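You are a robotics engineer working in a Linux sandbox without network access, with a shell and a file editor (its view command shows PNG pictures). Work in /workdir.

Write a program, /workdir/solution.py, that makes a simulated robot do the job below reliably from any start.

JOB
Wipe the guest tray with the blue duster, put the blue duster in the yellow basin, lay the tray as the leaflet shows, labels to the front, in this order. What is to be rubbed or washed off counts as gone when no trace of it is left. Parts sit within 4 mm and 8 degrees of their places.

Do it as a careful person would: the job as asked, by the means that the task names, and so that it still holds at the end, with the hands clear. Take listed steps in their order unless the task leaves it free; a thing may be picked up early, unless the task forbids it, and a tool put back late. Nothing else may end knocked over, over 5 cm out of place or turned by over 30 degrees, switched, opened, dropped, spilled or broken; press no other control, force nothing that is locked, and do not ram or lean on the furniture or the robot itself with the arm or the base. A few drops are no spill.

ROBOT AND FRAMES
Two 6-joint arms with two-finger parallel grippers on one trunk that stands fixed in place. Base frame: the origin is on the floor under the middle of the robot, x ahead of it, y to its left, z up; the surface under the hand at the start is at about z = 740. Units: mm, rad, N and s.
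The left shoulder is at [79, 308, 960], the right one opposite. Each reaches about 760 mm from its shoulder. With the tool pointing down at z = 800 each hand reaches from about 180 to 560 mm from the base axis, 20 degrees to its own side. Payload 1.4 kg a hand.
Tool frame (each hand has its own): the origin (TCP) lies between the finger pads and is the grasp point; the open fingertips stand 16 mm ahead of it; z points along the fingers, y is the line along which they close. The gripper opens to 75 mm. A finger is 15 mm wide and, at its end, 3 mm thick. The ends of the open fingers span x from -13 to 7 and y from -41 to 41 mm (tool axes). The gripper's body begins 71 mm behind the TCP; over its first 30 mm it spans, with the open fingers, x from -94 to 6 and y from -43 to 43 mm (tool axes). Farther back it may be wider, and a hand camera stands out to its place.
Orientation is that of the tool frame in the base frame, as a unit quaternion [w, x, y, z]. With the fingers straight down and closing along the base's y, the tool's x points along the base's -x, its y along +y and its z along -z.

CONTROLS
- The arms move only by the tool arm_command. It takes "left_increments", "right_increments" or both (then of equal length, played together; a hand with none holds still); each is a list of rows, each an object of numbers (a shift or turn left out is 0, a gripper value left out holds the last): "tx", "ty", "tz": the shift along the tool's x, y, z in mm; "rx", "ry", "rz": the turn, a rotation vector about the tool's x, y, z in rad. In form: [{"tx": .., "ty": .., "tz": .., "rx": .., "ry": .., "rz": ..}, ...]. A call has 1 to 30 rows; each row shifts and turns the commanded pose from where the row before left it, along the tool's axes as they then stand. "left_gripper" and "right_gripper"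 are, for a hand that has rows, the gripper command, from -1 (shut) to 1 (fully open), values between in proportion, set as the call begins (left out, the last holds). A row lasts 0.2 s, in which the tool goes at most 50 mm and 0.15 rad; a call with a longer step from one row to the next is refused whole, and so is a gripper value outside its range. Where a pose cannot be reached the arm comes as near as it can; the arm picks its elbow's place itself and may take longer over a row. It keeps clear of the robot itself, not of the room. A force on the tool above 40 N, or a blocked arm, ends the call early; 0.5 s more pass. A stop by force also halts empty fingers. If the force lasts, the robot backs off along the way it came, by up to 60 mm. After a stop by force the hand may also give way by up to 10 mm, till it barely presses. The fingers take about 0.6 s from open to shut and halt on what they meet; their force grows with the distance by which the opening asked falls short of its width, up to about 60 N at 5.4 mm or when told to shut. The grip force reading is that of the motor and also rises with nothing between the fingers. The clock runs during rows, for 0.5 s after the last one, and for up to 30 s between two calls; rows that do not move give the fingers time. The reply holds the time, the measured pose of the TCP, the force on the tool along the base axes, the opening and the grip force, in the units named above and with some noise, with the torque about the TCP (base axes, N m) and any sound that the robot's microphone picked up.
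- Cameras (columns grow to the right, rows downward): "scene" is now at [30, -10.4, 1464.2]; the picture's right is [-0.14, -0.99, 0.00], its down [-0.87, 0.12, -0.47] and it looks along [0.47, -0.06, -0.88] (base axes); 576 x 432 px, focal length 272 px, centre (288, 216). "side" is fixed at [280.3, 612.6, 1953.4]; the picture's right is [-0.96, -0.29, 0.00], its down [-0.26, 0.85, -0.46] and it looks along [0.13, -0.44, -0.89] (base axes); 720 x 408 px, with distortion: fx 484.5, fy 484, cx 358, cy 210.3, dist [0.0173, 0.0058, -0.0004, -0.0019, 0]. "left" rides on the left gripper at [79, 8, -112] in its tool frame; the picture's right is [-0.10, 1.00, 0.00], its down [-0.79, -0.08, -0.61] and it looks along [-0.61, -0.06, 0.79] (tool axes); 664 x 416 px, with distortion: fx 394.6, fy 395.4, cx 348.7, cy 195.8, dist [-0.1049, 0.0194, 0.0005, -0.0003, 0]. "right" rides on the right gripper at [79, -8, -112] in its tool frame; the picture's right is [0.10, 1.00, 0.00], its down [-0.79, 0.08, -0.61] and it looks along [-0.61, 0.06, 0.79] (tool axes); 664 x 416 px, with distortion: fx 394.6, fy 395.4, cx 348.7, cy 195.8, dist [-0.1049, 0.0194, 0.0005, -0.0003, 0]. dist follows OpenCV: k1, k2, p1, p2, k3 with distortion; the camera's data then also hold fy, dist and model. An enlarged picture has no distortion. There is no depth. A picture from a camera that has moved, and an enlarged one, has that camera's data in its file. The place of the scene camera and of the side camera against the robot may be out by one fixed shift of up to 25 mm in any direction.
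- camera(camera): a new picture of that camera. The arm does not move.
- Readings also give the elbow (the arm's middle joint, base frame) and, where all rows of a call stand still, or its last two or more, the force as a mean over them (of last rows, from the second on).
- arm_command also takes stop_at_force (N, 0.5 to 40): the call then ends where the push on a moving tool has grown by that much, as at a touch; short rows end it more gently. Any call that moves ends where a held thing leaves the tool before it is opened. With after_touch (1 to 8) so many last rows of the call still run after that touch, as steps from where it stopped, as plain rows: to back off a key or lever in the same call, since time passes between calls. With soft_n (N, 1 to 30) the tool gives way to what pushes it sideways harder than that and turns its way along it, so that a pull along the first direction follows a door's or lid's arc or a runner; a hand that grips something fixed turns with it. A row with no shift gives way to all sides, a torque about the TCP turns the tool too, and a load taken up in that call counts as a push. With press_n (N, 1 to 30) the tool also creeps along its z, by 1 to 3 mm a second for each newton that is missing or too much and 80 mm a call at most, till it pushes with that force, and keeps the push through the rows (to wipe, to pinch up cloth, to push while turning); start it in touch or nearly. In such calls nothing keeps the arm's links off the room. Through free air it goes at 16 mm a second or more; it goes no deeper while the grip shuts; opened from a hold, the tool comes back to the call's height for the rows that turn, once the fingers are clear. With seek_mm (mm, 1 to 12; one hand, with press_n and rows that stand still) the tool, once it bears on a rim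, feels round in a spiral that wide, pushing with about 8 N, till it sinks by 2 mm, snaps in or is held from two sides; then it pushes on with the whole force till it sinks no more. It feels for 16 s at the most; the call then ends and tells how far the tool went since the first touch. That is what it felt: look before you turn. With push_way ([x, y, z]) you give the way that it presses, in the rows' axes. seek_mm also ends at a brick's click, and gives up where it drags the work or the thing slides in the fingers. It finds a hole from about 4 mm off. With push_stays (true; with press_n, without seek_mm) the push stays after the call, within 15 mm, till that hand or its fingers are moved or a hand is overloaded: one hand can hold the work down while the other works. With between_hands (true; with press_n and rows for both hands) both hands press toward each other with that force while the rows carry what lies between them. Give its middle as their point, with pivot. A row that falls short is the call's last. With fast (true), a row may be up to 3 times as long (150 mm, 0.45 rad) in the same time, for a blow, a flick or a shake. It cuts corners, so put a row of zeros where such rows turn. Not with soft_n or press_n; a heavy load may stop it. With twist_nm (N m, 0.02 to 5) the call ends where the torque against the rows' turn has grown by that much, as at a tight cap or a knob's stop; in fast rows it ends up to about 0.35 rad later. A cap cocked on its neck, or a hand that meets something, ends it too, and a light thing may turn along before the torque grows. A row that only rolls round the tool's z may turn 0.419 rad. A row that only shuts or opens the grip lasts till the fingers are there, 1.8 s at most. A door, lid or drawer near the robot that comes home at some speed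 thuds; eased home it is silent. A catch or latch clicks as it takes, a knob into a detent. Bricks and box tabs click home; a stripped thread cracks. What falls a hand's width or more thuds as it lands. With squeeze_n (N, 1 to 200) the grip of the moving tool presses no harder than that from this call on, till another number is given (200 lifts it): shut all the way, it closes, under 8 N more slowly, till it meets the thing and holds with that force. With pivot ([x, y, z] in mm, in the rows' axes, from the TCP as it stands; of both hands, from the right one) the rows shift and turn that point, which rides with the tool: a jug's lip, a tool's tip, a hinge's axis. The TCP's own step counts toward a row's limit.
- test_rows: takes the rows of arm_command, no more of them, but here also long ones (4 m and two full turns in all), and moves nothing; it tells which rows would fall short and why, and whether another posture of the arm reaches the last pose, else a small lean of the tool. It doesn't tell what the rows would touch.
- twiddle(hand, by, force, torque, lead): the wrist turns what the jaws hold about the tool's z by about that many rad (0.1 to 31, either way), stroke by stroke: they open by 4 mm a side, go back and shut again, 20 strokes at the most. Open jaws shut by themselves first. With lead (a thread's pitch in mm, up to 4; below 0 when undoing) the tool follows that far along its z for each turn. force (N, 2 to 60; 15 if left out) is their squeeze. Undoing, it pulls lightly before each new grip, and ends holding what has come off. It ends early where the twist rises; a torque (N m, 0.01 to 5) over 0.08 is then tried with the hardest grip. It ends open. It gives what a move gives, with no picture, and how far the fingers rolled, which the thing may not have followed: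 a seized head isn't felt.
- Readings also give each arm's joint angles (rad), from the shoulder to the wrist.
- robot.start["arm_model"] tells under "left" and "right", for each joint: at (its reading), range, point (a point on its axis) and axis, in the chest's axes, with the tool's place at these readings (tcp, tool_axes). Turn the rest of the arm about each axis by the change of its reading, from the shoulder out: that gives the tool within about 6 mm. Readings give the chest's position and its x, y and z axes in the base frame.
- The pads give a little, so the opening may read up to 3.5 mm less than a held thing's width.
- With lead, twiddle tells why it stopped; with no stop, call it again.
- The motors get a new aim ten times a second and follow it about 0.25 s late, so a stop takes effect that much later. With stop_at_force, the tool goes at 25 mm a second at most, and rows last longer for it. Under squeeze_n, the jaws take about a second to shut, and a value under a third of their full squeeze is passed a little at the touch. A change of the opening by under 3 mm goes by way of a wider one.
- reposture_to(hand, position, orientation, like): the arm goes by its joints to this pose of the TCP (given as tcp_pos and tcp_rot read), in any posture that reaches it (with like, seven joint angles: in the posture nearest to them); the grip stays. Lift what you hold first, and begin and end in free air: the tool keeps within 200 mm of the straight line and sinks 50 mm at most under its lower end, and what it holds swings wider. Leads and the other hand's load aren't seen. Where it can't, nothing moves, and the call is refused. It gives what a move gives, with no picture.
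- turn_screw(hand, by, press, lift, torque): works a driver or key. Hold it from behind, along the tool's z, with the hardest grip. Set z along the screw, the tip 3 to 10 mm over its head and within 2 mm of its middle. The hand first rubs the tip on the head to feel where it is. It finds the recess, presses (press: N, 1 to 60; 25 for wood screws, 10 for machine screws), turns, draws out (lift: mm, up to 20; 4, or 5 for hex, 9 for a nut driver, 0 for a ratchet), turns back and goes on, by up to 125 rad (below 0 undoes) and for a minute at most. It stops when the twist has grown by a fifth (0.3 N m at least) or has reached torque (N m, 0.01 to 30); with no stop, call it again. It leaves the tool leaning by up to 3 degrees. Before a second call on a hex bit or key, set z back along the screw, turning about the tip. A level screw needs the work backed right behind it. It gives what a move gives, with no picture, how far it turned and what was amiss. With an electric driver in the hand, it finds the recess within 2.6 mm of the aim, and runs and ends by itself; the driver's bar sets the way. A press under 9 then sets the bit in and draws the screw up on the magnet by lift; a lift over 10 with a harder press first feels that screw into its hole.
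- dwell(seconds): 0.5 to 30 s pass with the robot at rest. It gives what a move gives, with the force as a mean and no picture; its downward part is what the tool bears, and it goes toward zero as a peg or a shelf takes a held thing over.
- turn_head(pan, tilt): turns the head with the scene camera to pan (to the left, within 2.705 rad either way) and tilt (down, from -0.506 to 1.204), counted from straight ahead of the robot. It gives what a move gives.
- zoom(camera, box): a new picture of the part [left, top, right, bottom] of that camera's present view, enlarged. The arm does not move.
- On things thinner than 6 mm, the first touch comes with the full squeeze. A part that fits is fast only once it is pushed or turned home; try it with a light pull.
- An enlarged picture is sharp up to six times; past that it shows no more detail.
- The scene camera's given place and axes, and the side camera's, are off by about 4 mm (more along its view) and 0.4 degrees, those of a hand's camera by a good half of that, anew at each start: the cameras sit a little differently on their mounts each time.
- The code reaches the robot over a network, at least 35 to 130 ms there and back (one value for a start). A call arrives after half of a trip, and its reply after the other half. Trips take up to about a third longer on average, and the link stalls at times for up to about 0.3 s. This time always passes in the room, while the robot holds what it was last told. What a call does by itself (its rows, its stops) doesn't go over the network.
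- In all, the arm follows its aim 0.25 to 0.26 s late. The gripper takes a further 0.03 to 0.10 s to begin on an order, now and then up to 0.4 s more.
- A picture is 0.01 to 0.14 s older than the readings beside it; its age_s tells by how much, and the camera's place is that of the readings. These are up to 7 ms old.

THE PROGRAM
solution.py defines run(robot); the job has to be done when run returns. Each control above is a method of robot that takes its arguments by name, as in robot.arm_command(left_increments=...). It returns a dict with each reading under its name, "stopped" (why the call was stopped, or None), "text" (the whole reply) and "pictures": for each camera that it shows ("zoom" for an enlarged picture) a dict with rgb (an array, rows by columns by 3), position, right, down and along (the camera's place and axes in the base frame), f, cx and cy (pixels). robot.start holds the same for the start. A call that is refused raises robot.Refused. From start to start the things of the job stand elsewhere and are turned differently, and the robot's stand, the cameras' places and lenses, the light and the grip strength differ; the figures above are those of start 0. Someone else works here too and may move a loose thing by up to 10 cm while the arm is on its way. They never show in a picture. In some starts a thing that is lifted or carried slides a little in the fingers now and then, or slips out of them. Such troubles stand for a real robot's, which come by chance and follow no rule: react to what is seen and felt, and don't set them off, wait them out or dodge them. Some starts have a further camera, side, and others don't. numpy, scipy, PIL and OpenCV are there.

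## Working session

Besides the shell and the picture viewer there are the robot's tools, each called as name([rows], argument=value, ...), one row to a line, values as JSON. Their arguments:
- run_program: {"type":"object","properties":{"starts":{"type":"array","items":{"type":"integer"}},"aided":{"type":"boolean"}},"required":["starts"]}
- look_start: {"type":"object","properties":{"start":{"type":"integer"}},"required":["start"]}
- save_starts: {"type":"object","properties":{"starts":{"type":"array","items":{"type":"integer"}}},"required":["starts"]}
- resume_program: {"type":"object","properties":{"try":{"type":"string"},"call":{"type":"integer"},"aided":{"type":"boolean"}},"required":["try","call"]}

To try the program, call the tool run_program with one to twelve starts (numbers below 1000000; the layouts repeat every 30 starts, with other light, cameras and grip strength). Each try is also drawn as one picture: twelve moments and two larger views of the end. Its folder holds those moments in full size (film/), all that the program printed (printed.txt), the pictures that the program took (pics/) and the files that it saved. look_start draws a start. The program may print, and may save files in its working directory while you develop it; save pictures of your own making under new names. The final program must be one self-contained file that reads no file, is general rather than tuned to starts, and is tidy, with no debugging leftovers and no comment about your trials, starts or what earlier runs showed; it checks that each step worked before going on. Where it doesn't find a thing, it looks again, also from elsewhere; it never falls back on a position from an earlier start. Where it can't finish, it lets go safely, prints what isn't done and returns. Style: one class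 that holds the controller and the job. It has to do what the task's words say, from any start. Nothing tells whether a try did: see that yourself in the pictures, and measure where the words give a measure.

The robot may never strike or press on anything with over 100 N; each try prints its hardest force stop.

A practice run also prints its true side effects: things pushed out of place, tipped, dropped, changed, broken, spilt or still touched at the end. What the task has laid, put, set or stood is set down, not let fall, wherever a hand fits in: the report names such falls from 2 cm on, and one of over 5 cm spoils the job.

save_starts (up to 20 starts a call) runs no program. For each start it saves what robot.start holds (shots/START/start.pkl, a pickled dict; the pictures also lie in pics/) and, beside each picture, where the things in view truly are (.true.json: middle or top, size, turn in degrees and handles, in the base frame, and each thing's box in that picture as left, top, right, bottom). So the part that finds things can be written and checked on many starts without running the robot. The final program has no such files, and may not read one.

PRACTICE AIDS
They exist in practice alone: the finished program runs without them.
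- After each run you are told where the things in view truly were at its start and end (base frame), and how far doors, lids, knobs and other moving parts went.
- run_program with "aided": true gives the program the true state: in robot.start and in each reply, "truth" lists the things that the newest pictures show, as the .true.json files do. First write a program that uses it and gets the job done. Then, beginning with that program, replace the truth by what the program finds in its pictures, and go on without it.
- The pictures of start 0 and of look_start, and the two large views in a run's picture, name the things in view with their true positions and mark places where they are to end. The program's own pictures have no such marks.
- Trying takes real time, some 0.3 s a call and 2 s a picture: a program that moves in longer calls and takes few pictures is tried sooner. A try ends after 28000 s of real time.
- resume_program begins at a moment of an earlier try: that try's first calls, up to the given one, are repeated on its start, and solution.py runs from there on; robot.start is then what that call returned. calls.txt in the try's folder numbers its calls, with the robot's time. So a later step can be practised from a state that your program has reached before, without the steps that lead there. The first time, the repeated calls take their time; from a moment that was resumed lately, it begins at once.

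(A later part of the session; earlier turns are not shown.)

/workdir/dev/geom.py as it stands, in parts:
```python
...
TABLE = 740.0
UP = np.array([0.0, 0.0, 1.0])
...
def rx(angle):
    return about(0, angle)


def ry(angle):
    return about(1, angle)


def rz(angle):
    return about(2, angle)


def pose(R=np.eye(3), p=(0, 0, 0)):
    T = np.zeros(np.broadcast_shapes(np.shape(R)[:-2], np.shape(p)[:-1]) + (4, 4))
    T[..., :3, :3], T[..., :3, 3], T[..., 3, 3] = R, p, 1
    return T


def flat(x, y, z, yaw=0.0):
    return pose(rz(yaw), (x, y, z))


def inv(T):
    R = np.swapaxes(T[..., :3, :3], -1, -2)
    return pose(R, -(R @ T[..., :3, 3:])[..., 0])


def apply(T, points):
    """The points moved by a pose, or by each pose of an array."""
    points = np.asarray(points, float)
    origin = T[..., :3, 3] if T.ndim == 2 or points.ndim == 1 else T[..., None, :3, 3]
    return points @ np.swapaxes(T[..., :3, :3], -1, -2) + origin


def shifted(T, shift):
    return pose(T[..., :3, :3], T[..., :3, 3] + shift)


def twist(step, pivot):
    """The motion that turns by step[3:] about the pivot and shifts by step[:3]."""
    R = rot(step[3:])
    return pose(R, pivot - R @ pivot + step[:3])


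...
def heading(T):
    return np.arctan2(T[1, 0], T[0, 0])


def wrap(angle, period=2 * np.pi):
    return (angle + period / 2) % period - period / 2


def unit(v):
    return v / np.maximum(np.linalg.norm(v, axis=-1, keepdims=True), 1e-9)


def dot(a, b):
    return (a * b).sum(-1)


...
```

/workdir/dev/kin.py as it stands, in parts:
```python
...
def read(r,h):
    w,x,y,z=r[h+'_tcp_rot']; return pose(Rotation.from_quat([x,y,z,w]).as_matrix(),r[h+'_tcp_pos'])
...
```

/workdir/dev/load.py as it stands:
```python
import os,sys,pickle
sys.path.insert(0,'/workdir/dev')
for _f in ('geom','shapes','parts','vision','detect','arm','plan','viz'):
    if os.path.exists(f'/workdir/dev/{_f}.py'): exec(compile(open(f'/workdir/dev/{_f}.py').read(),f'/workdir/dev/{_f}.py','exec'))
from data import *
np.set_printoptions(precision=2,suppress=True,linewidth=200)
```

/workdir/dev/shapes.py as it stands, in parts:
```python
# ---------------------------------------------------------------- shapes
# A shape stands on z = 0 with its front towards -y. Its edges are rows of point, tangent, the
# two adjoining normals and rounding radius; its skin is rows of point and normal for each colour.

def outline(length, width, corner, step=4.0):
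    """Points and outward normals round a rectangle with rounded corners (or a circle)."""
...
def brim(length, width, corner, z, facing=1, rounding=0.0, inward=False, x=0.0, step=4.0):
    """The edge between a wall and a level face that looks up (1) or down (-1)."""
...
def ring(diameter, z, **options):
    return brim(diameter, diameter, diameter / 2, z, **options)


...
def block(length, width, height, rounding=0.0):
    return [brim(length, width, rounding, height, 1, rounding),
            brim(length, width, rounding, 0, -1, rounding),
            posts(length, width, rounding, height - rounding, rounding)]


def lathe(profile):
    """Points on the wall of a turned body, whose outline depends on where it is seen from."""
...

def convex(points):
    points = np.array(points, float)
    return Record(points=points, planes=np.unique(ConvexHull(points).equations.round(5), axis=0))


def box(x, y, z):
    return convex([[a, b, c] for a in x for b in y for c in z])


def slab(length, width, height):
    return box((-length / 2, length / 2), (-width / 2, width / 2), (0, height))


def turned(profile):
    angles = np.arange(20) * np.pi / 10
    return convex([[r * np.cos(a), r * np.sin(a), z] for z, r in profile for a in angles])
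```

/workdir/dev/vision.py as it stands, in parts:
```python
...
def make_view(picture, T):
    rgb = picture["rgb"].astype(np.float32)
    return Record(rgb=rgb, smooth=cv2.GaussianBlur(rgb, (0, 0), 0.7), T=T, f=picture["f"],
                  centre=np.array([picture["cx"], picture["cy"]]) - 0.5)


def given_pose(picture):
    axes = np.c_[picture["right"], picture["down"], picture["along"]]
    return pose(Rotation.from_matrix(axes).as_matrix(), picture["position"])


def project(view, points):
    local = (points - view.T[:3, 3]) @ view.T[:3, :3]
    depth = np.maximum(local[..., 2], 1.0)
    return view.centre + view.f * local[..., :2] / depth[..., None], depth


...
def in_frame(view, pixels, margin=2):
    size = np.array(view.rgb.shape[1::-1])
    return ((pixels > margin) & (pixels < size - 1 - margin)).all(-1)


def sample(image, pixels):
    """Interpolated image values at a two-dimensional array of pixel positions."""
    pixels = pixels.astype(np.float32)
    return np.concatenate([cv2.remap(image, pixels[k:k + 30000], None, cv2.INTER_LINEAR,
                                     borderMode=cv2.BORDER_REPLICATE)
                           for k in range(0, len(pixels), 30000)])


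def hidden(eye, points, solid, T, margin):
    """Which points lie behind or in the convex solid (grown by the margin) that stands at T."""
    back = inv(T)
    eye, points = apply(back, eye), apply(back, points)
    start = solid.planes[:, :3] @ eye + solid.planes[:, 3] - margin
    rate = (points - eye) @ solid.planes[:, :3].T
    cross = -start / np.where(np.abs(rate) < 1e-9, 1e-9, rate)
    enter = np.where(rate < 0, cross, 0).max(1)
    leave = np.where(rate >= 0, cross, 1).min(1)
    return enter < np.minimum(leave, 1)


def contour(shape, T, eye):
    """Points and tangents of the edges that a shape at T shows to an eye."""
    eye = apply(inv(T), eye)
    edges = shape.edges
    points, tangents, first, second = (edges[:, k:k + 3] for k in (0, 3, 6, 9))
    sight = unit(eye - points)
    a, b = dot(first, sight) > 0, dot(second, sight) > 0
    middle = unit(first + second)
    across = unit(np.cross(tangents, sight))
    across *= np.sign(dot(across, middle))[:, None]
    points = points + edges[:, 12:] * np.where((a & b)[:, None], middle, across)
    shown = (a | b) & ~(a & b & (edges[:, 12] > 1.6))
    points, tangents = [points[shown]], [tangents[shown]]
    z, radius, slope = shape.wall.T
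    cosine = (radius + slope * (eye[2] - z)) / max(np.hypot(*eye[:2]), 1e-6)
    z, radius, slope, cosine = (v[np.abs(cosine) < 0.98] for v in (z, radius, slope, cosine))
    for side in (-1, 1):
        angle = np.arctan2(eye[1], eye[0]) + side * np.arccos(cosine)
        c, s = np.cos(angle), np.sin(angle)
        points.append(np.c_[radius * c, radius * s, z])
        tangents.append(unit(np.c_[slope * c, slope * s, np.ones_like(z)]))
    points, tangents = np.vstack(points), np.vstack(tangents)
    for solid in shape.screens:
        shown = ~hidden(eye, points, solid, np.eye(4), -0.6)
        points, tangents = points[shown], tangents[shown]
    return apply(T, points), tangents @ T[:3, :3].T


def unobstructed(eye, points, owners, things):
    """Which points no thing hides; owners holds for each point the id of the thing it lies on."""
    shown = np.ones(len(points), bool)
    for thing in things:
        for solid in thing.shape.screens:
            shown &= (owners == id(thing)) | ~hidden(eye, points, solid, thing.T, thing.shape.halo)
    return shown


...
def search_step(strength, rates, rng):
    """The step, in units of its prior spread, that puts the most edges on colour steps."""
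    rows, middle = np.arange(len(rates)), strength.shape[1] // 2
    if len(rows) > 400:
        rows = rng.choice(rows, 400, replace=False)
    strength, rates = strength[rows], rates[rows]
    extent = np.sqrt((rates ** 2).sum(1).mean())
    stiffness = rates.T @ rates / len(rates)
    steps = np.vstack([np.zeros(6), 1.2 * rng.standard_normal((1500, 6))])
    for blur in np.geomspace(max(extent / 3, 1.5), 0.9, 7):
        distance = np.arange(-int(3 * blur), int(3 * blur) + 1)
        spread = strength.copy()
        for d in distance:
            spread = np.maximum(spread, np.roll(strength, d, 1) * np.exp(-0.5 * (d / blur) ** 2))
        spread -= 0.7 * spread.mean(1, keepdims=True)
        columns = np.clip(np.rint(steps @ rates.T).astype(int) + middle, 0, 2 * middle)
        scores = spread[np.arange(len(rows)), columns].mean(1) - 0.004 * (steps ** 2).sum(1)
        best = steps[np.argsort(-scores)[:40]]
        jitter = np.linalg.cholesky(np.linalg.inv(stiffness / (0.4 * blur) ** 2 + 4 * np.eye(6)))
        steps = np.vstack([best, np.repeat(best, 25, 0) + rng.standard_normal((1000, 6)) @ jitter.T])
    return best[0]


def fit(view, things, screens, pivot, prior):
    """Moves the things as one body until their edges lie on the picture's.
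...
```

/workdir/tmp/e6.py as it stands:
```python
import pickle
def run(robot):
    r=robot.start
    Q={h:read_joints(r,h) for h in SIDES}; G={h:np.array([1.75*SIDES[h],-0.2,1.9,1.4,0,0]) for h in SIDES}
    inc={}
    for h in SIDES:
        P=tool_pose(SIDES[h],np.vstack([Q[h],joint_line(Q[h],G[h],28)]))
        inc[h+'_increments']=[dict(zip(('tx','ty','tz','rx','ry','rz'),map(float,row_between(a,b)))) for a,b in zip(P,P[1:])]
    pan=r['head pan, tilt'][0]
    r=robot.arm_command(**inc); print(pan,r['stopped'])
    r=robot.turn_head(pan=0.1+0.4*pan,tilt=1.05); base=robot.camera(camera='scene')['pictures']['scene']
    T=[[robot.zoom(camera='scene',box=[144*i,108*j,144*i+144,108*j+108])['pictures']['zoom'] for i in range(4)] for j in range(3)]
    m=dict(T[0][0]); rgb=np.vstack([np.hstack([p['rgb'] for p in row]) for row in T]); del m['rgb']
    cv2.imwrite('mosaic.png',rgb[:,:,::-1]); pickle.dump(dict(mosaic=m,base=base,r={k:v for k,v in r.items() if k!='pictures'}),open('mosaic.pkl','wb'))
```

```bash
cd /workdir
cat > dev/data.py <<'E'
import glob,json,cv2,pickle,numpy as np
def loadpic(f):
    p=json.load(open(f[:-4]+'.json'))
    for k in('position','right','down','along'): p[k]=np.array(p[k])
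    p['rgb']=cv2.imread(f)[:,:,::-1].copy(); return p
def mosaic(s):
    d=sorted(glob.glob(f'/workdir/runs/*_start{s}/mosaic.png'))[-1]
    m=pickle.load(open(d[:-3]+'pkl','rb'))['mosaic']; m['rgb']=cv2.imread(d)[:,:,::-1].copy(); return m
def truth(s):
    T={}
    for c in ['scene','side','left','right']:
        try:
            for t in json.load(open(f'/workdir/shots/{s}/pics/000_{c}.true.json'))['things']: T[t['name']]=t
        except FileNotFoundError: pass
    return T
def save(f,rgb): cv2.imwrite(f,np.ascontiguousarray(rgb[:,:,::-1]))
E
python3 - <<'E'
p='/workdir/dev/shapes.py'; s=open(p).read()
s=s.replace('''# A shape stands on z = 0 with its front towards -y. Its edges are rows of point, tangent, the
# two adjoining normals and rounding radius; its skin is rows of point and normal for each colour.''','''# A shape stands on z = 0 with its front towards -y. Its edges are rows of point, tangent, the two
# adjoining normals and rounding radius. Screens hide what is behind them; solids are kept clear of.''')
a=s.index('def convex(')
s=s[:a]+'''def convex(points):
    points = np.array(points, float)
    middle = points.mean(0)
    return Record(points=points, planes=np.unique(ConvexHull(points).equations.round(5), axis=0),
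                  middle=middle, radius=np.linalg.norm(points - middle, axis=1).max())


def box(x, y, z):
    return convex([[a, b, c] for a in x for b in y for c in z])


def slab(length, width, height):
    return box((-length / 2, length / 2), (-width / 2, width / 2), (0, height))


def turned(profile):
    angles = np.arange(20) * np.pi / 10
    return convex([[r * np.cos(a), r * np.sin(a), z] for z, r in profile for a in angles])


def solid(length, width, corner, low, high, wall=0.0, frame=np.eye(4)):
    """An upright prism with rounded corners; with a wall thickness, only its wall."""
    return Record(length=length, width=width, corner=corner, low=low, high=high, wall=wall, frame=frame)


def distance(points, body, T):
    """How far points lie outside a solid of a thing at T."""
    local = apply(inv(T @ body.frame), points)
    x = np.abs(local[..., 0]) - body.length / 2 + body.corner
    y = np.abs(local[..., 1]) - body.width / 2 + body.corner
    side = np.hypot(np.maximum(x, 0), np.maximum(y, 0)) + np.minimum(np.maximum(x, y), 0) - body.corner
    if body.wall:
        side = np.maximum(side, -side - body.wall)
    level = np.maximum(local[..., 2] - body.high, body.low - local[..., 2])
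    return np.hypot(np.maximum(side, 0), np.maximum(level, 0)) + np.minimum(np.maximum(side, level), 0)


def surface(body):
    """Rows of point and normal, spread over the outside of a solid."""
    height = body.high - body.low
    step = np.sqrt(body.length * body.width + (body.length + body.width) * height) / 7
    rim, normals = outline(body.length, body.width, body.corner, step)
    rows = [np.c_[rim + z * UP, normals]
            for z in np.linspace(body.low + 1, body.high - 1, int(height / step) + 2)]
    for share in (0.3, 0.65, 0.9):
        face = share * rim[::1 if share > 0.5 else 3]
        rows += [np.c_[face + z * UP, np.tile(facing * UP, (len(face), 1))]
                 for z, facing in ((body.low, -1), (body.high, 1))]
    rows = np.vstack(rows)
    return np.c_[apply(body.frame, rows[:, :3]), rows[:, 3:] @ body.frame[:3, :3].T]
'''
open(p,'w').write(s)
p='/workdir/dev/vision.py'; s=open(p).read()
a=s.index('def hidden('); b=s.index('def contour(')
s=s[:a]+'''def hidden(eye, points, screen, T, margin):
    """Which points lie behind or in the convex screen (grown by the margin) that stands at T."""
    middle, rays = apply(T, screen.middle) - eye, points - eye
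    near = middle @ middle - (rays @ middle) ** 2 / dot(rays, rays) < (screen.radius + 2 * abs(margin)) ** 2
    if near.any():
        start = screen.planes[:, :3] @ apply(inv(T), eye) + screen.planes[:, 3] - margin
        rate = rays[near] @ T[:3, :3] @ screen.planes[:, :3].T
        cross = -start / np.where(np.abs(rate) < 1e-9, 1e-9, rate)
        enter = np.where(rate < 0, cross, 0).max(1)
        near[near] = enter < np.minimum(np.where(rate >= 0, cross, 1).min(1), 1)
    return near


'''+s[b:]
s=s.replace('''    for solid in shape.screens:
        shown = ~hidden(eye, points, solid, np.eye(4), -0.6)''','''    for screen in shape.screens:
        shown = ~hidden(eye, points, screen, np.eye(4), -0.6)''')
s=s.replace('''        for solid in thing.shape.screens:
            shown &= (owners == id(thing)) | ~hidden(eye, points, solid, thing.T, thing.shape.halo)''','''        for screen in thing.shape.screens:
            shown &= (owners == id(thing)) | ~hidden(eye, points, screen, thing.T, thing.shape.halo)''')
s=s.replace('''        spread = strength.copy()
        for d in distance:
            spread = np.maximum(spread, np.roll(strength, d, 1) * np.exp(-0.5 * (d / blur) ** 2))
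        spread -= 0.7 * spread.mean(1, keepdims=True)
''','''        blurred = strength.copy()
        for d in range(-int(3 * blur), int(3 * blur) + 1):
            blurred = np.maximum(blurred, np.roll(strength, d, 1) * np.exp(-0.5 * (d / blur) ** 2))
        blurred -= 0.7 * blurred.mean(1, keepdims=True)
''').replace('''        distance = np.arange(-int(3 * blur), int(3 * blur) + 1)
''','').replace("scores = spread[np","scores = blurred[np")
open(p,'w').write(s)
E
cat > dev/parts.py <<'E'


# ---------------------------------------------------------------- the things of the job

ROUND, HALF_TURN, ONE_WAY = 24, 2, 1
ON_FACE, ON_SIDE, ON_HEAD = rx(np.pi / 2), ry(np.pi / 2), rx(np.pi)


def make_shape(edges, solids, screens=(), wall=(), pinches=(), turns=HALF_TURN, tumbles=(),
               floor=0.0, squeeze=20.0, crisp=0.8, tinted=lambda points: True):
    """Turns is how often the outline repeats in a full turn, tumbles how it lies when tipped over.

    Floor is the height at which it carries what is put into it, crisp the share of its edges that
    a picture can be expected to show, and tinted tells where it has its main colour.
    """
    skin = np.vstack([surface(body) for body in solids])
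    rests = [pose(R, [0, 0, 0]) for R in (np.eye(3), *tumbles)]
    middle = (skin[:, :3].min(0) + skin[:, :3].max(0)) / 2
    for rest in rests:
        rest[:3, 3] = -np.r_[apply(rest, middle)[:2], apply(rest, skin[:, :3])[:, 2].min()]
    return Record(edges=np.vstack(edges), wall=lathe(wall), screens=list(screens), halo=1.0,
                  solids=solids, skin=skin, tinted=np.ones(len(skin), bool) & tinted(skin[:, :3]),
                  middle=middle, radius=np.linalg.norm(skin[:, :3] - middle, axis=1).max(),
                  height=skin[:, 2].max(), rests=rests, pinches=list(pinches), turns=turns,
                  floor=floor, squeeze=squeeze, crisp=crisp)


def pinch(z, width, axis=None, x=0.0, cost=0.0):
    """A place for the pads; without an axis they may close along any diameter."""
    return Record(point=np.array([x, 0.0, z]), width=width, axis=axis, cost=cost)


def tub(length, width, corner, height, wall, top, bottom, floor, **options):
    inner = max(corner - wall / 2, 0)
    edges = [brim(length, width, corner, height, 1, top), brim(length, width, corner, 0, -1, bottom),
             brim(length - 2 * wall, width - 2 * wall, inner, height, 1, top, inward=True)]
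    return make_shape(edges, [solid(length, width, corner, 0, height, wall)], floor=floor, **options)


def holder(width, height, holes):
    pinches = [pinch(height / 2, width, 1, x, abs(x) / 40) for x in (0, -30, 30, -55, 55)]
    return make_shape(block(192, width, height) + holes, [solid(192, width, 0, 0, height)],
                      [slab(192, width, height)], pinches=pinches, tumbles=[ON_FACE, ON_HEAD],
                      floor=5.0, squeeze=35.0, crisp=0.7)


def carton(height):
    pinches = [pinch(z, width, axis, cost=cost + extra) for width, axis, cost in ((22, 1, 0), (45, 0, 0.4))
               for z, extra in ((height - 20, 0), (height - 10, 0.3), (height - 35, 0.6))]
    return make_shape(block(45, 22, height), [solid(45, 22, 0, 0, height)], [slab(45, 22, height)],
                      pinches=pinches, tumbles=[ON_FACE, ON_SIDE, ON_HEAD], squeeze=15.0)


def leaflet():
    lean = pose(rx(-np.pi / 6), (0, 0, 2))
    rim = brim(424, 294, 0, 0, rounding=0.0, step=8.0)
    board = lean @ pose(rx(np.pi / 2), (0, 0, 147))
    edges = np.c_[apply(board, rim[:, :3]), (rim[:, 3:12].reshape(-1, 3, 3) @ board[:3, :3].T).reshape(-1, 9),
                  rim[:, 12]]
    solids = [solid(424, 294, 0, -6, 0, frame=board), solid(424, 150, 0, 0, 6, frame=flat(0, 75, 0))]
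    screen = convex(apply(board, box((-212, 212), (-147, 147), (-4, 0)).points))
    shape = make_shape([edges], solids, [screen], turns=ONE_WAY, tinted=lambda points: points[:, 2] > 8)
    shape.rests = [np.eye(4)]
    return shape


TRAY = tub(354, 258, 3, 20, 8.1, 2.4, 3.9, 4.0, crisp=0.7)
BASIN = tub(190.4, 170.4, 20.8, 27.9, 3, 1, 9.8, 4.0, crisp=0.7)
DISH = tub(86, 58, 10.5, 18, 3.9, 1.1, 4.2, 4.0, crisp=0.55, tumbles=[ON_FACE, ON_HEAD],
           pinches=[pinch(10, 58, 1), pinch(10, 58, 1, -15, 0.4), pinch(10, 58, 1, 15, 0.4)])
LEAFLET = leaflet()
STAND = holder(52, 24, [ring(37, 24, inward=True, x=x) for x in (-69, -23, 23, 69)])
RACK = holder(40, 30, [brim(47, 24, 0, 30, inward=True, x=x) for x in (-60, 0, 60)])
TALL_CARTON, SHORT_CARTON = carton(100), carton(75)
BOTTLE = make_shape(
    [ring(23.6, 95, rounding=0.9, step=3), ring(23.6, 81.5, facing=-1, step=3), ring(35, 70.4),
     ring(35, 0, facing=-1, rounding=3.7)],
    [solid(35, 35, 17.5, 0, 74), solid(23.6, 23.6, 11.8, 74, 95)],
    [turned([(1, 17), (70.4, 17), (80.5, 11)]), turned([(81.5, 11.5), (94.5, 11.5)])],
    wall=[(3, 17.5), (70.4, 17.5)], turns=ROUND, tumbles=[ON_FACE],
    pinches=[pinch(57, 35), pinch(89.5, 23.6, cost=0.6), pinch(45, 35, cost=0.6)],
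    tinted=lambda points: (np.abs(points[:, 2] - 43) > 16) & (np.hypot(points[:, 0], points[:, 1]) > 13))
SOAP = make_shape(
    block(58, 38, 22, 4.5) + [brim(56, 15, 0, 22, inward=True)], [solid(58, 38, 4.5, 0, 22)],
    [convex(np.r_[slab(52, 32, 22).points, slab(58, 38, 16).points + [0, 0, 3]])],
    pinches=[pinch(14, 58, 0), pinch(14, 38, 1)], tumbles=[ON_FACE, ON_SIDE, ON_HEAD], crisp=0.7,
    tinted=lambda points: (np.abs(points[:, 1]) > 8) | (points[:, 2] < 20))
COASTER = make_shape(
    [ring(60, 16, rounding=1.9), ring(60, 0, facing=-1, rounding=3.2),
     ring(51.9, 16, inward=True, rounding=0.8)], [solid(60, 60, 30, 0, 16)],
    wall=[(3, 30), (14, 30)], pinches=[pinch(8.5, 60)], turns=ROUND, tumbles=[ON_HEAD, ON_FACE],
    floor=4.0, crisp=0.7)
GLASS = make_shape(
    [ring(53.6, 85), ring(49.6, 85, inward=True), ring(45.3, 0, facing=-1)],
    [solid(50, 50, 25, 0, 45), solid(53.6, 53.6, 26.8, 45, 85)], wall=[(0, 22.65), (85, 26.8)],
    pinches=[pinch(70, 53), pinch(50, 51, cost=0.8)], turns=ROUND, tumbles=[ON_FACE, ON_HEAD],
    floor=70.2, crisp=0.55)
COVER = make_shape(
    [ring(58.7, 15.8, rounding=1.0), ring(58.7, 0, facing=-1)], [solid(58.7, 58.7, 29.35, 0, 15.8)],
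    [turned([(0, 29), (15.5, 29)])], wall=[(0, 29.35), (15, 29.35)], pinches=[pinch(8.5, 58.7)],
    turns=ROUND, tumbles=[ON_HEAD, ON_FACE], squeeze=9.0)
PLATE = Record(T=np.eye(4), shape=Record(
    solids=[solid(260, 850, 0, 780, 892, frame=flat(32, 0, 0))], middle=np.array([32.0, 0, 830]),
    radius=460.0, screens=[box((-98, 162), (-425, 425), (830, 892))], halo=8.0))

# Logarithms of red and of blue over green and of green itself, against the table; the last's spread.
COLOURS = {
    "table": (0.0, 0.0, -0.05, 0.22), "tray": (-0.01, 0.02, 0.58, 0.15), "white": (0.05, -0.055, 0.42, 0.3),
    "teak": (0.39, -0.5, -0.6, 0.55), "amber": (0.29, -0.95, 0.0, 0.35), "yellow": (0.13, -0.95, 0.0, 0.35),
    "mint": (-0.37, -0.07, 0.1, 0.35), "green": (-0.57, -0.11, -0.27, 0.4), "pink": (0.28, -0.03, 0.0, 0.35),
    "sky": (-0.28, 0.28, -0.3, 0.4), "blue": (-0.21, 1.04, -0.9, 0.45), "slate": (-0.065, -0.02, -0.3, 0.3),
    "glass": (-0.11, -0.03, 0.1, 0.25)}

FIXTURES = [("tray", TRAY, "tray"), ("leaflet", LEAFLET, "white"), ("basin", BASIN, "yellow")]

# The leaflet, step by step: name, shape, colour, what it goes into, and where in that (right, back).
LAYOUT = [
    ("carton rack", RACK, "teak", "tray", (-58, 85)),
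    ("bottle stand", STAND, "teak", "tray", (-58, 2)),
    ("soap dish", DISH, "slate", "tray", (-58, -75)),
    ("back coaster", COASTER, "teak", "tray", (118.5, 50)),
    ("front coaster", COASTER, "teak", "tray", (118.5, -45)),
    ("vanity kit", SHORT_CARTON, "white", "carton rack", (0, 0)),
    ("shower cap", SHORT_CARTON, "sky", "carton rack", (60, 0)),
    ("dental kit", TALL_CARTON, "green", "carton rack", (-60, 0)),
    ("conditioner", BOTTLE, "white", "bottle stand", (-23, 0)),
    ("shower gel", BOTTLE, "mint", "bottle stand", (23, 0)),
    ("shampoo", BOTTLE, "amber", "bottle stand", (-69, 0)),
    ("body lotion", BOTTLE, "pink", "bottle stand", (69, 0)),
    ("soap", SOAP, "white", "soap dish", (0, 0)),
    ("back glass", GLASS, "glass", "back coaster", (0, 0)),
    ("front glass", GLASS, "glass", "front coaster", (0, 0)),
    ("back cover", COVER, "white", "back glass", (0, 0)),
    ("front cover", COVER, "white", "front glass", (0, 0))]


def make_things():
    """All things by name, as yet without a pose."""
    things = {}
    for name, shape, colour, *place in FIXTURES + LAYOUT:
        things[name] = Record(name=name, shape=shape, colour=colour, T=None, label=None, laid=False,
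                              holder=things[place[0]] if place else None, spot=place[1] if place else None)
    return things


def middle_of(thing):
    return apply(thing.T, thing.shape.middle)


def lowest(shape, T):
    return apply(T, shape.skin[:, :3])[..., 2].min(-1)


def upright(T):
    return T[2, 2] > 0.95
E
cat > dev/detect.py <<'E'


# ---------------------------------------------------------------- finding things

SEARCH_AREA = ((130, 900), (-750, 900))


def level_grid(area, step, z):
    (x0, x1), (y0, y1) = area
    x, y = np.meshgrid(np.arange(x0, x1, step), np.arange(y0, y1, step), indexing="ij")
    return np.stack([x, y, np.full(x.shape, z)], -1)


def table_colour(view):
    """The commonest colour in the middle of the table."""
    pixels = project(view, level_grid(((250, 720), (-480, 620)), 8, TABLE))[0]
    colours = sample(view.smooth, pixels)[in_frame(view, pixels)]
    typical = np.median(colours, 0)
    for reach in (0.3, 0.2, 0.15):
        typical = np.median(colours[np.abs(np.log((colours + 4) / (typical + 4))).max(1) < reach], 0)
    return typical


def colour_maps(view, table):
    """For each known colour, how likely each pixel has it; the maps are half the picture's size."""
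    logs = np.log((cv2.pyrDown(view.rgb) + 4) / (table + 4)).astype(np.float32)
    red, blue, light = logs[..., 0] - logs[..., 1], logs[..., 2] - logs[..., 1], logs[..., 1]
    maps = {}
    for name, (r, b, level, level_spread) in COLOURS.items():
        size, angle = float(np.hypot(r, b)), np.arctan2(b, r)
        c, s = float(np.cos(angle)), float(np.sin(angle))
        along, across = 0.018 + 0.2 * size, 0.018 + 0.07 * size
        miss = (((c * red + s * blue - size) / along) ** 2 + ((c * blue - s * red) / across) ** 2
                + ((light - level) / level_spread) ** 2)
        maps[name] = (1 + miss / 8) ** -5.5 / (along * across * level_spread)
    total = sum(maps.values()) + 0.5
    return {name: likelihood / total for name, likelihood in maps.items()}


def silhouette(view, thing, scale=1.0):
    pixels = project(view, apply(thing.T, thing.shape.skin[:, :3]))[0]
    return cv2.convexHull(np.rint(pixels * scale).astype(np.int32))


def unclaimed(view, likelihood, things):
    """The colour map, made undecided where known things stand."""
    claimed = np.zeros(likelihood.shape, np.uint8)
    for thing in things:
        if thing.shape is not TRAY:
            cv2.fillConvexPoly(claimed, silhouette(view, thing, 0.5), 1)
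    return np.where(cv2.dilate(claimed, np.ones((3, 3))), np.float32(0.3), likelihood)


def colour_scores(view, likelihood, shape, rest, places, yaws):
    """For places and turns: how much more of its colour a shape would cover than lie beside it."""
    skin = shape.skin[shape.tinted]
    points, normals = apply(rest, skin[:, :3]), skin[:, 3:] @ rest[:3, :3].T
    footprint = apply(rest, shape.skin[:, :3])
    outward = rz(np.arange(24) * np.pi / 12 + 0.13)[:, :, 0]
    beside = (footprint[(footprint @ outward.T).argmax(0)] + 9 * outward) * [1, 1, 0]
    if shape.turns != ROUND:
        beside = np.r_[beside, (beside + np.roll(beside, 1, 0)) / 2]
        outward = np.r_[outward, unit(outward + np.roll(outward, 1, 0))]
    keep = normals[:, 2] > -0.5
    points, normals = np.r_[points[keep], beside], np.r_[normals[keep], outward + 0.3 * UP]
    own = np.arange(len(points)) < keep.sum()
    sight = unit(view.T[:3, 3] - places)
    scores = []
    for R in rz(yaws):
        pixels = project(view, places[:, None] + points @ R.T)[0]
        values = sample(likelihood, pixels / 2)
        facing = np.clip(sight @ (normals @ R.T).T + 0.05, 0, 0.3) + 1e-6
        inside, outside = (np.average(values[:, part], 1, facing[:, part]) for part in (own, ~own))
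        scores.append(inside - 0.6 * outside)
    return np.array(scores).T


def propose(view, likelihood, shape, rest, area, level, count):
    """The most promising poses of a shape that lies in this way."""
    step = np.clip(shape.radius / 14, 3.5, 10)
    places = level_grid(area, step, level).reshape(-1, 3)
    pixels = project(view, places + apply(rest, shape.middle))[0]
    size = max(int(0.2 * min(shape.radius, 120) * view.f / 800), 1)
    near = sample(cv2.blur(likelihood, (size, size)), pixels[:, None] / 2)[:, 0]
    places = places[(near > 0.33) & in_frame(view, pixels)]
    if not len(places):
        return []
    turns = shape.turns if abs(rest[2, 2]) > 0.9 else ONE_WAY
    yaws = np.zeros(1) if turns == ROUND else np.arange(0, 2 * np.pi / turns - 0.01, np.pi / 24)
    rough = colour_scores(view, likelihood, shape, rest, places, yaws[::4]).max(1)
    places = places[np.argsort(-rough)[:700]]
    scores = colour_scores(view, likelihood, shape, rest, places, yaws)
    found = []
    while len(found) < count and scores.max() > 0.25:
        i, j = np.unravel_index(scores.argmax(), scores.shape)
        found.append((flat(*places[i], yaws[j]) @ rest, scores[i, j]))
        close = np.linalg.norm(places - places[i], axis=1) < 3.5 * step
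        scores[np.ix_(close, np.abs(wrap(yaws - yaws[j], 2 * np.pi / turns)) < 0.45)] = 0
    return found


def fit_level(view, thing, screens, shift, turn):
    """Fits a thing that may only have slid and turned on what it stands on."""
    if thing.shape.turns == ROUND and abs(thing.T[2, 2]) > 0.9:
        turn = 1e-4
    return fit(view, [thing], screens, middle_of(thing), spread(shift, shift, 0.01, 1e-4, 1e-4, turn))


def overlap(a, b):
    """Whether two things would stand in one another."""
    if np.linalg.norm(middle_of(a) - middle_of(b)) > a.shape.radius + b.shape.radius:
        return False
    return any(distance(np.r_[apply(p.T, p.shape.skin[:, :3]), [middle_of(p)]], body, q.T).min() < -3
               for p, q in ((a, b), (b, a)) for body in q.shape.solids)


def support_level(place, known):
    """The height of the table, or of the floor of the tray or the basin, at this place."""
    for thing in known:
        if thing.shape in (TRAY, BASIN):
            body = thing.shape.solids[0]
            if (np.abs(apply(inv(thing.T), place)[:2]) < [body.length / 2, body.width / 2]).all():
                return thing.T[2, 3] + thing.shape.floor
    return TABLE


def candidates(view, maps, thing, known, rests, area, count):
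    """Poses that a thing may have, each with a measure of how well the picture bears it out."""
    likelihood = unclaimed(view, maps[thing.colour], known)
    found = []
    for rest in rests:
        for T, tint in propose(view, likelihood, thing.shape, rest, area, TABLE, count):
            trial = Record(shape=thing.shape, colour=thing.colour, T=T)
            trial.T[2, 3] += support_level(middle_of(trial), known) - TABLE
            result = fit_level(view, trial, known + [PLATE], 3 + thing.shape.radius / 40,
                               min(0.15, 8 / thing.shape.radius))
            trial.T = result.motion @ trial.T
            place = (middle_of(trial) * [1, 1, 0] + TABLE * UP - 0 * UP)[None]
            turn = trial.T @ inv(rest)
            tint = colour_scores(view, likelihood, thing.shape, rest, turn[None, :3, 3],
                                 np.array([heading(turn)]))[0, 0]
            shown = result.count / len(contour(thing.shape, trial.T, view.T[:3, 3])[0])
            trial.merit = result.support / thing.shape.crisp * min(0.5 + tint, 1) * min(0.4 + shown, 1)
            trial.info = (result.support, tint, shown)
            found.append(trial)
    return found


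def find(view, maps, missing, known, tumbled=False, area=SEARCH_AREA):
    """Gives those of the missing things that the picture shows their poses; the clearest go first."""
    missing, known = list(missing), list(known)
    for least, count in ((0.85, 2), (0.75, 4), (0.6, 6)):
        found = []
        for kind in {(id(thing.shape), thing.colour): thing for thing in missing}.values():
            alike = sum(thing.shape is kind.shape and thing.colour == kind.colour for thing in missing)
            rests = kind.shape.rests if tumbled else kind.shape.rests[:1]
            found += candidates(view, maps, kind, known, rests, area, count * alike)
        for trial in sorted(found, key=lambda trial: -trial.merit):
            takers = [thing for thing in missing if thing.shape is trial.shape and thing.colour == trial.colour]
            if takers and trial.merit > least and not any(overlap(trial, other) for other in known):
                takers[0].T = trial.T
                takers[0].info = (trial.merit,) + trial.info
                missing = [thing for thing in missing if thing is not takers[0]]
                known.append(takers[0])


def find_tray(view, maps, tray):
    """Finds the tray and corrects the camera's height and lean, so that it lies on the table."""
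    best = None
    for T, _ in propose(view, maps["tray"], TRAY, np.eye(4), SEARCH_AREA, TABLE, 3):
        trial = Record(shape=TRAY, T=T)
        for prior in (spread(10, 10, 18, 0.01, 0.01, 0.05), spread(3, 3, 6, 0.007, 0.007, 0.01)):
            result = fit(view, [trial], [PLATE], trial.T[:3, 3], prior)
            trial.T = result.motion @ trial.T
        if result.support > (best.support if best else 0.6 * TRAY.crisp):
            best = Record(support=result.support, T=trial.T)
    if best:
        eye = view.T[:3, 3]
        lean = twist(np.r_[0, 0, 0, np.cross(best.T[:3, 2], UP)], eye)
        level = lean @ best.T
        view.T = shifted(lean @ view.T, (TABLE - level[2, 3]) * UP)
        yaw = heading(level)
        tray.T = flat(*level[:2, 3], TABLE, yaw if rz(yaw)[:, 1] @ (level[:3, 3] * [1, 1, 0]) > 0 else yaw + np.pi)
        tray.info = (best.support,)
E
sed -i "s/('geom','shapes','parts','vision','detect','arm','plan','viz')/('geom','shapes','parts','vision','detect','labels','arm','plan','viz')/" dev/load.py
cat > tmp/det.py <<'E'
from load import *
NAME={'guest tray':'tray','teak bottle stand':'bottle stand','teak carton rack':'carton rack','dental kit carton':'dental kit','vanity kit carton':'vanity kit','shower cap carton':'shower cap','grey soap dish':'soap dish','wrapped guest soap':'soap','teak coaster':'coaster','tooth glass':'glass','shampoo miniature':'shampoo','conditioner miniature':'conditioner','shower gel miniature':'shower gel','body lotion miniature':'body lotion','basin':'basin'}
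def survey(s):
    m=mosaic(s); v=make_view(m,shifted(given_pose(m),[0,0,0])); W=make_things(); t0=time.time()
    maps=colour_maps(v,table_colour(v)); find_tray(v,maps,W['tray']); t1=time.time()
    known=lambda:[t for t in W.values() if t.T is not None]
    find(v,maps,[W['leaflet'],W['basin']],known()); t2=time.time()
    find(v,maps,[t for t in W.values() if t.T is None],known()); t3=time.time()
    return v,W,(t1-t0,t2-t1,t3-t2)
def compare(s,W):
    A=[];B=[];N=[];Y=[]
    for n,t in truth(s).items():
        if n not in NAME: continue
        c=np.array(t.get('centre',t.get('top'))[:2]); C=[o for o in W.values() if (o.name==NAME[n] or NAME[n] in('coaster','glass') and NAME[n] in o.name) and o.T is not None]
        if not C: continue
        o=min(C,key=lambda o:np.linalg.norm(o.T[:2,3]-c)); A.append(o.T[:2,3]);B.append(c);N.append(o.name);Y.append(0 if o.shape.turns==ROUND else np.degrees(wrap(heading(o.T)-np.radians(t['yaw']),np.pi)))
    A=np.array(A);B=np.array(B); d=B-A; ok=np.linalg.norm(d-np.median(d,0),axis=1)<12
    a=A-A[ok].mean(0); b=B-B[ok].mean(0); z=((b[ok]@[1,1j])*np.conj(a[ok]@[1,1j])).sum(); e=np.abs((b@[1,1j])-(a@[1,1j])*z/abs(z))
    return 'shift %s scale %.4f rms %.1f'%(np.median(d,0).round(),abs(z)/(a[ok]**2).sum(),np.sqrt((e[ok]**2).mean())),[(n,round(x,1),round(y)) for n,x,y in zip(N,e.tolist(),Y) if x>2.5 or abs(y)>2.5]
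if __name__=='__main__':
  for s in map(int,sys.argv[1:]):
    v,W,t=survey(s); print(s,np.round(t,1),'missing',[o.name for o in W.values() if o.T is None],*compare(s,W),'weak',[(o.name,np.round(o.info,2).tolist()) for o in W.values() if o.T is not None and len(o.info)>1 and o.info[0]<0.85],flush=True)
    pickle.dump((v.T,{n:(o.T,getattr(o,'info',None)) for n,o in W.items()}),open(f'/workdir/tmp/w{s}.pkl','wb'))
E
(./py ../tmp/det.py 0 1 2 & ./py ../tmp/det.py 3 4 5; wait) 2>&1 | tail -30
```

```text
  File "/workdir/dev/../tmp/det.py", line 8, in survey
    find(v,maps,[t for t in W.values() if t.T is None],known()); t3=time.time()
    ~~~~^^^^^^^^^^^^^^^^^^^^^^^^^^^^^^^^^^^^^^^^^^^^^^^^^^^^^^^
  File "/workdir/dev/detect.py", line 157, in find
    found += candidates(view, maps, kind, known, rests, area, count * alike)
             ~~~~~~~~~~^^^^^^^^^^^^^^^^^^^^^^^^^^^^^^^^^^^^^^^^^^^^^^^^^^^^^
  File "/workdir/dev/detect.py", line 134, in candidates
    trial.T[2, 3] += support_level(middle_of(trial), known) - TABLE
                     ~~~~~~~~~~~~~^^^^^^^^^^^^^^^^^^^^^^^^^
  File "/workdir/dev/detect.py", line 120, in support_level
    if thing.shape in (TRAY, BASIN):
       ^^^^^^^^^^^^^^^^^^^^^^^^^^^^
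ValueError: operands could not be broadcast together with shapes (904,13) (396,13) 
Traceback (most recent call last):
  File "/workdir/dev/../tmp/det.py", line 22, in <module>
    v,W,t=survey(s); print(s,np.round(t,1),'missing',[o.name for o in W.values() if o.T is None],*compare(s,W),'weak',[(o.name,np.round(o.info,2).tolist()) for o in W.values() if o.T is not None and len(o.info)>1 and o.info[0]<0.85],flush=True)
          ~~~~~~^^^
  File "/workdir/dev/../tmp/det.py", line 8, in survey
    find(v,maps,[t for t in W.values() if t.T is None],known()); t3=time.time()
    ~~~~^^^^^^^^^^^^^^^^^^^^^^^^^^^^^^^^^^^^^^^^^^^^^^^^^^^^^^^
  File "/workdir/dev/detect.py", line 157, in find
    found += candidates(view, maps, kind, known, rests, area, count * alike)
             ~~~~~~~~~~^^^^^^^^^^^^^^^^^^^^^^^^^^^^^^^^^^^^^^^^^^^^^^^^^^^^^
  File "/workdir/dev/detect.py", line 134, in candidates
    trial.T[2, 3] += support_level(middle_of(trial), known) - TABLE
                     ~~~~~~~~~~~~~^^^^^^^^^^^^^^^^^^^^^^^^^
  File "/workdir/dev/detect.py", line 120, in support_level
    if thing.shape in (TRAY, BASIN):
       ^^^^^^^^^^^^^^^^^^^^^^^^^^^^
ValueError: operands could not be broadcast together with shapes (904,13) (396,13) 
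```

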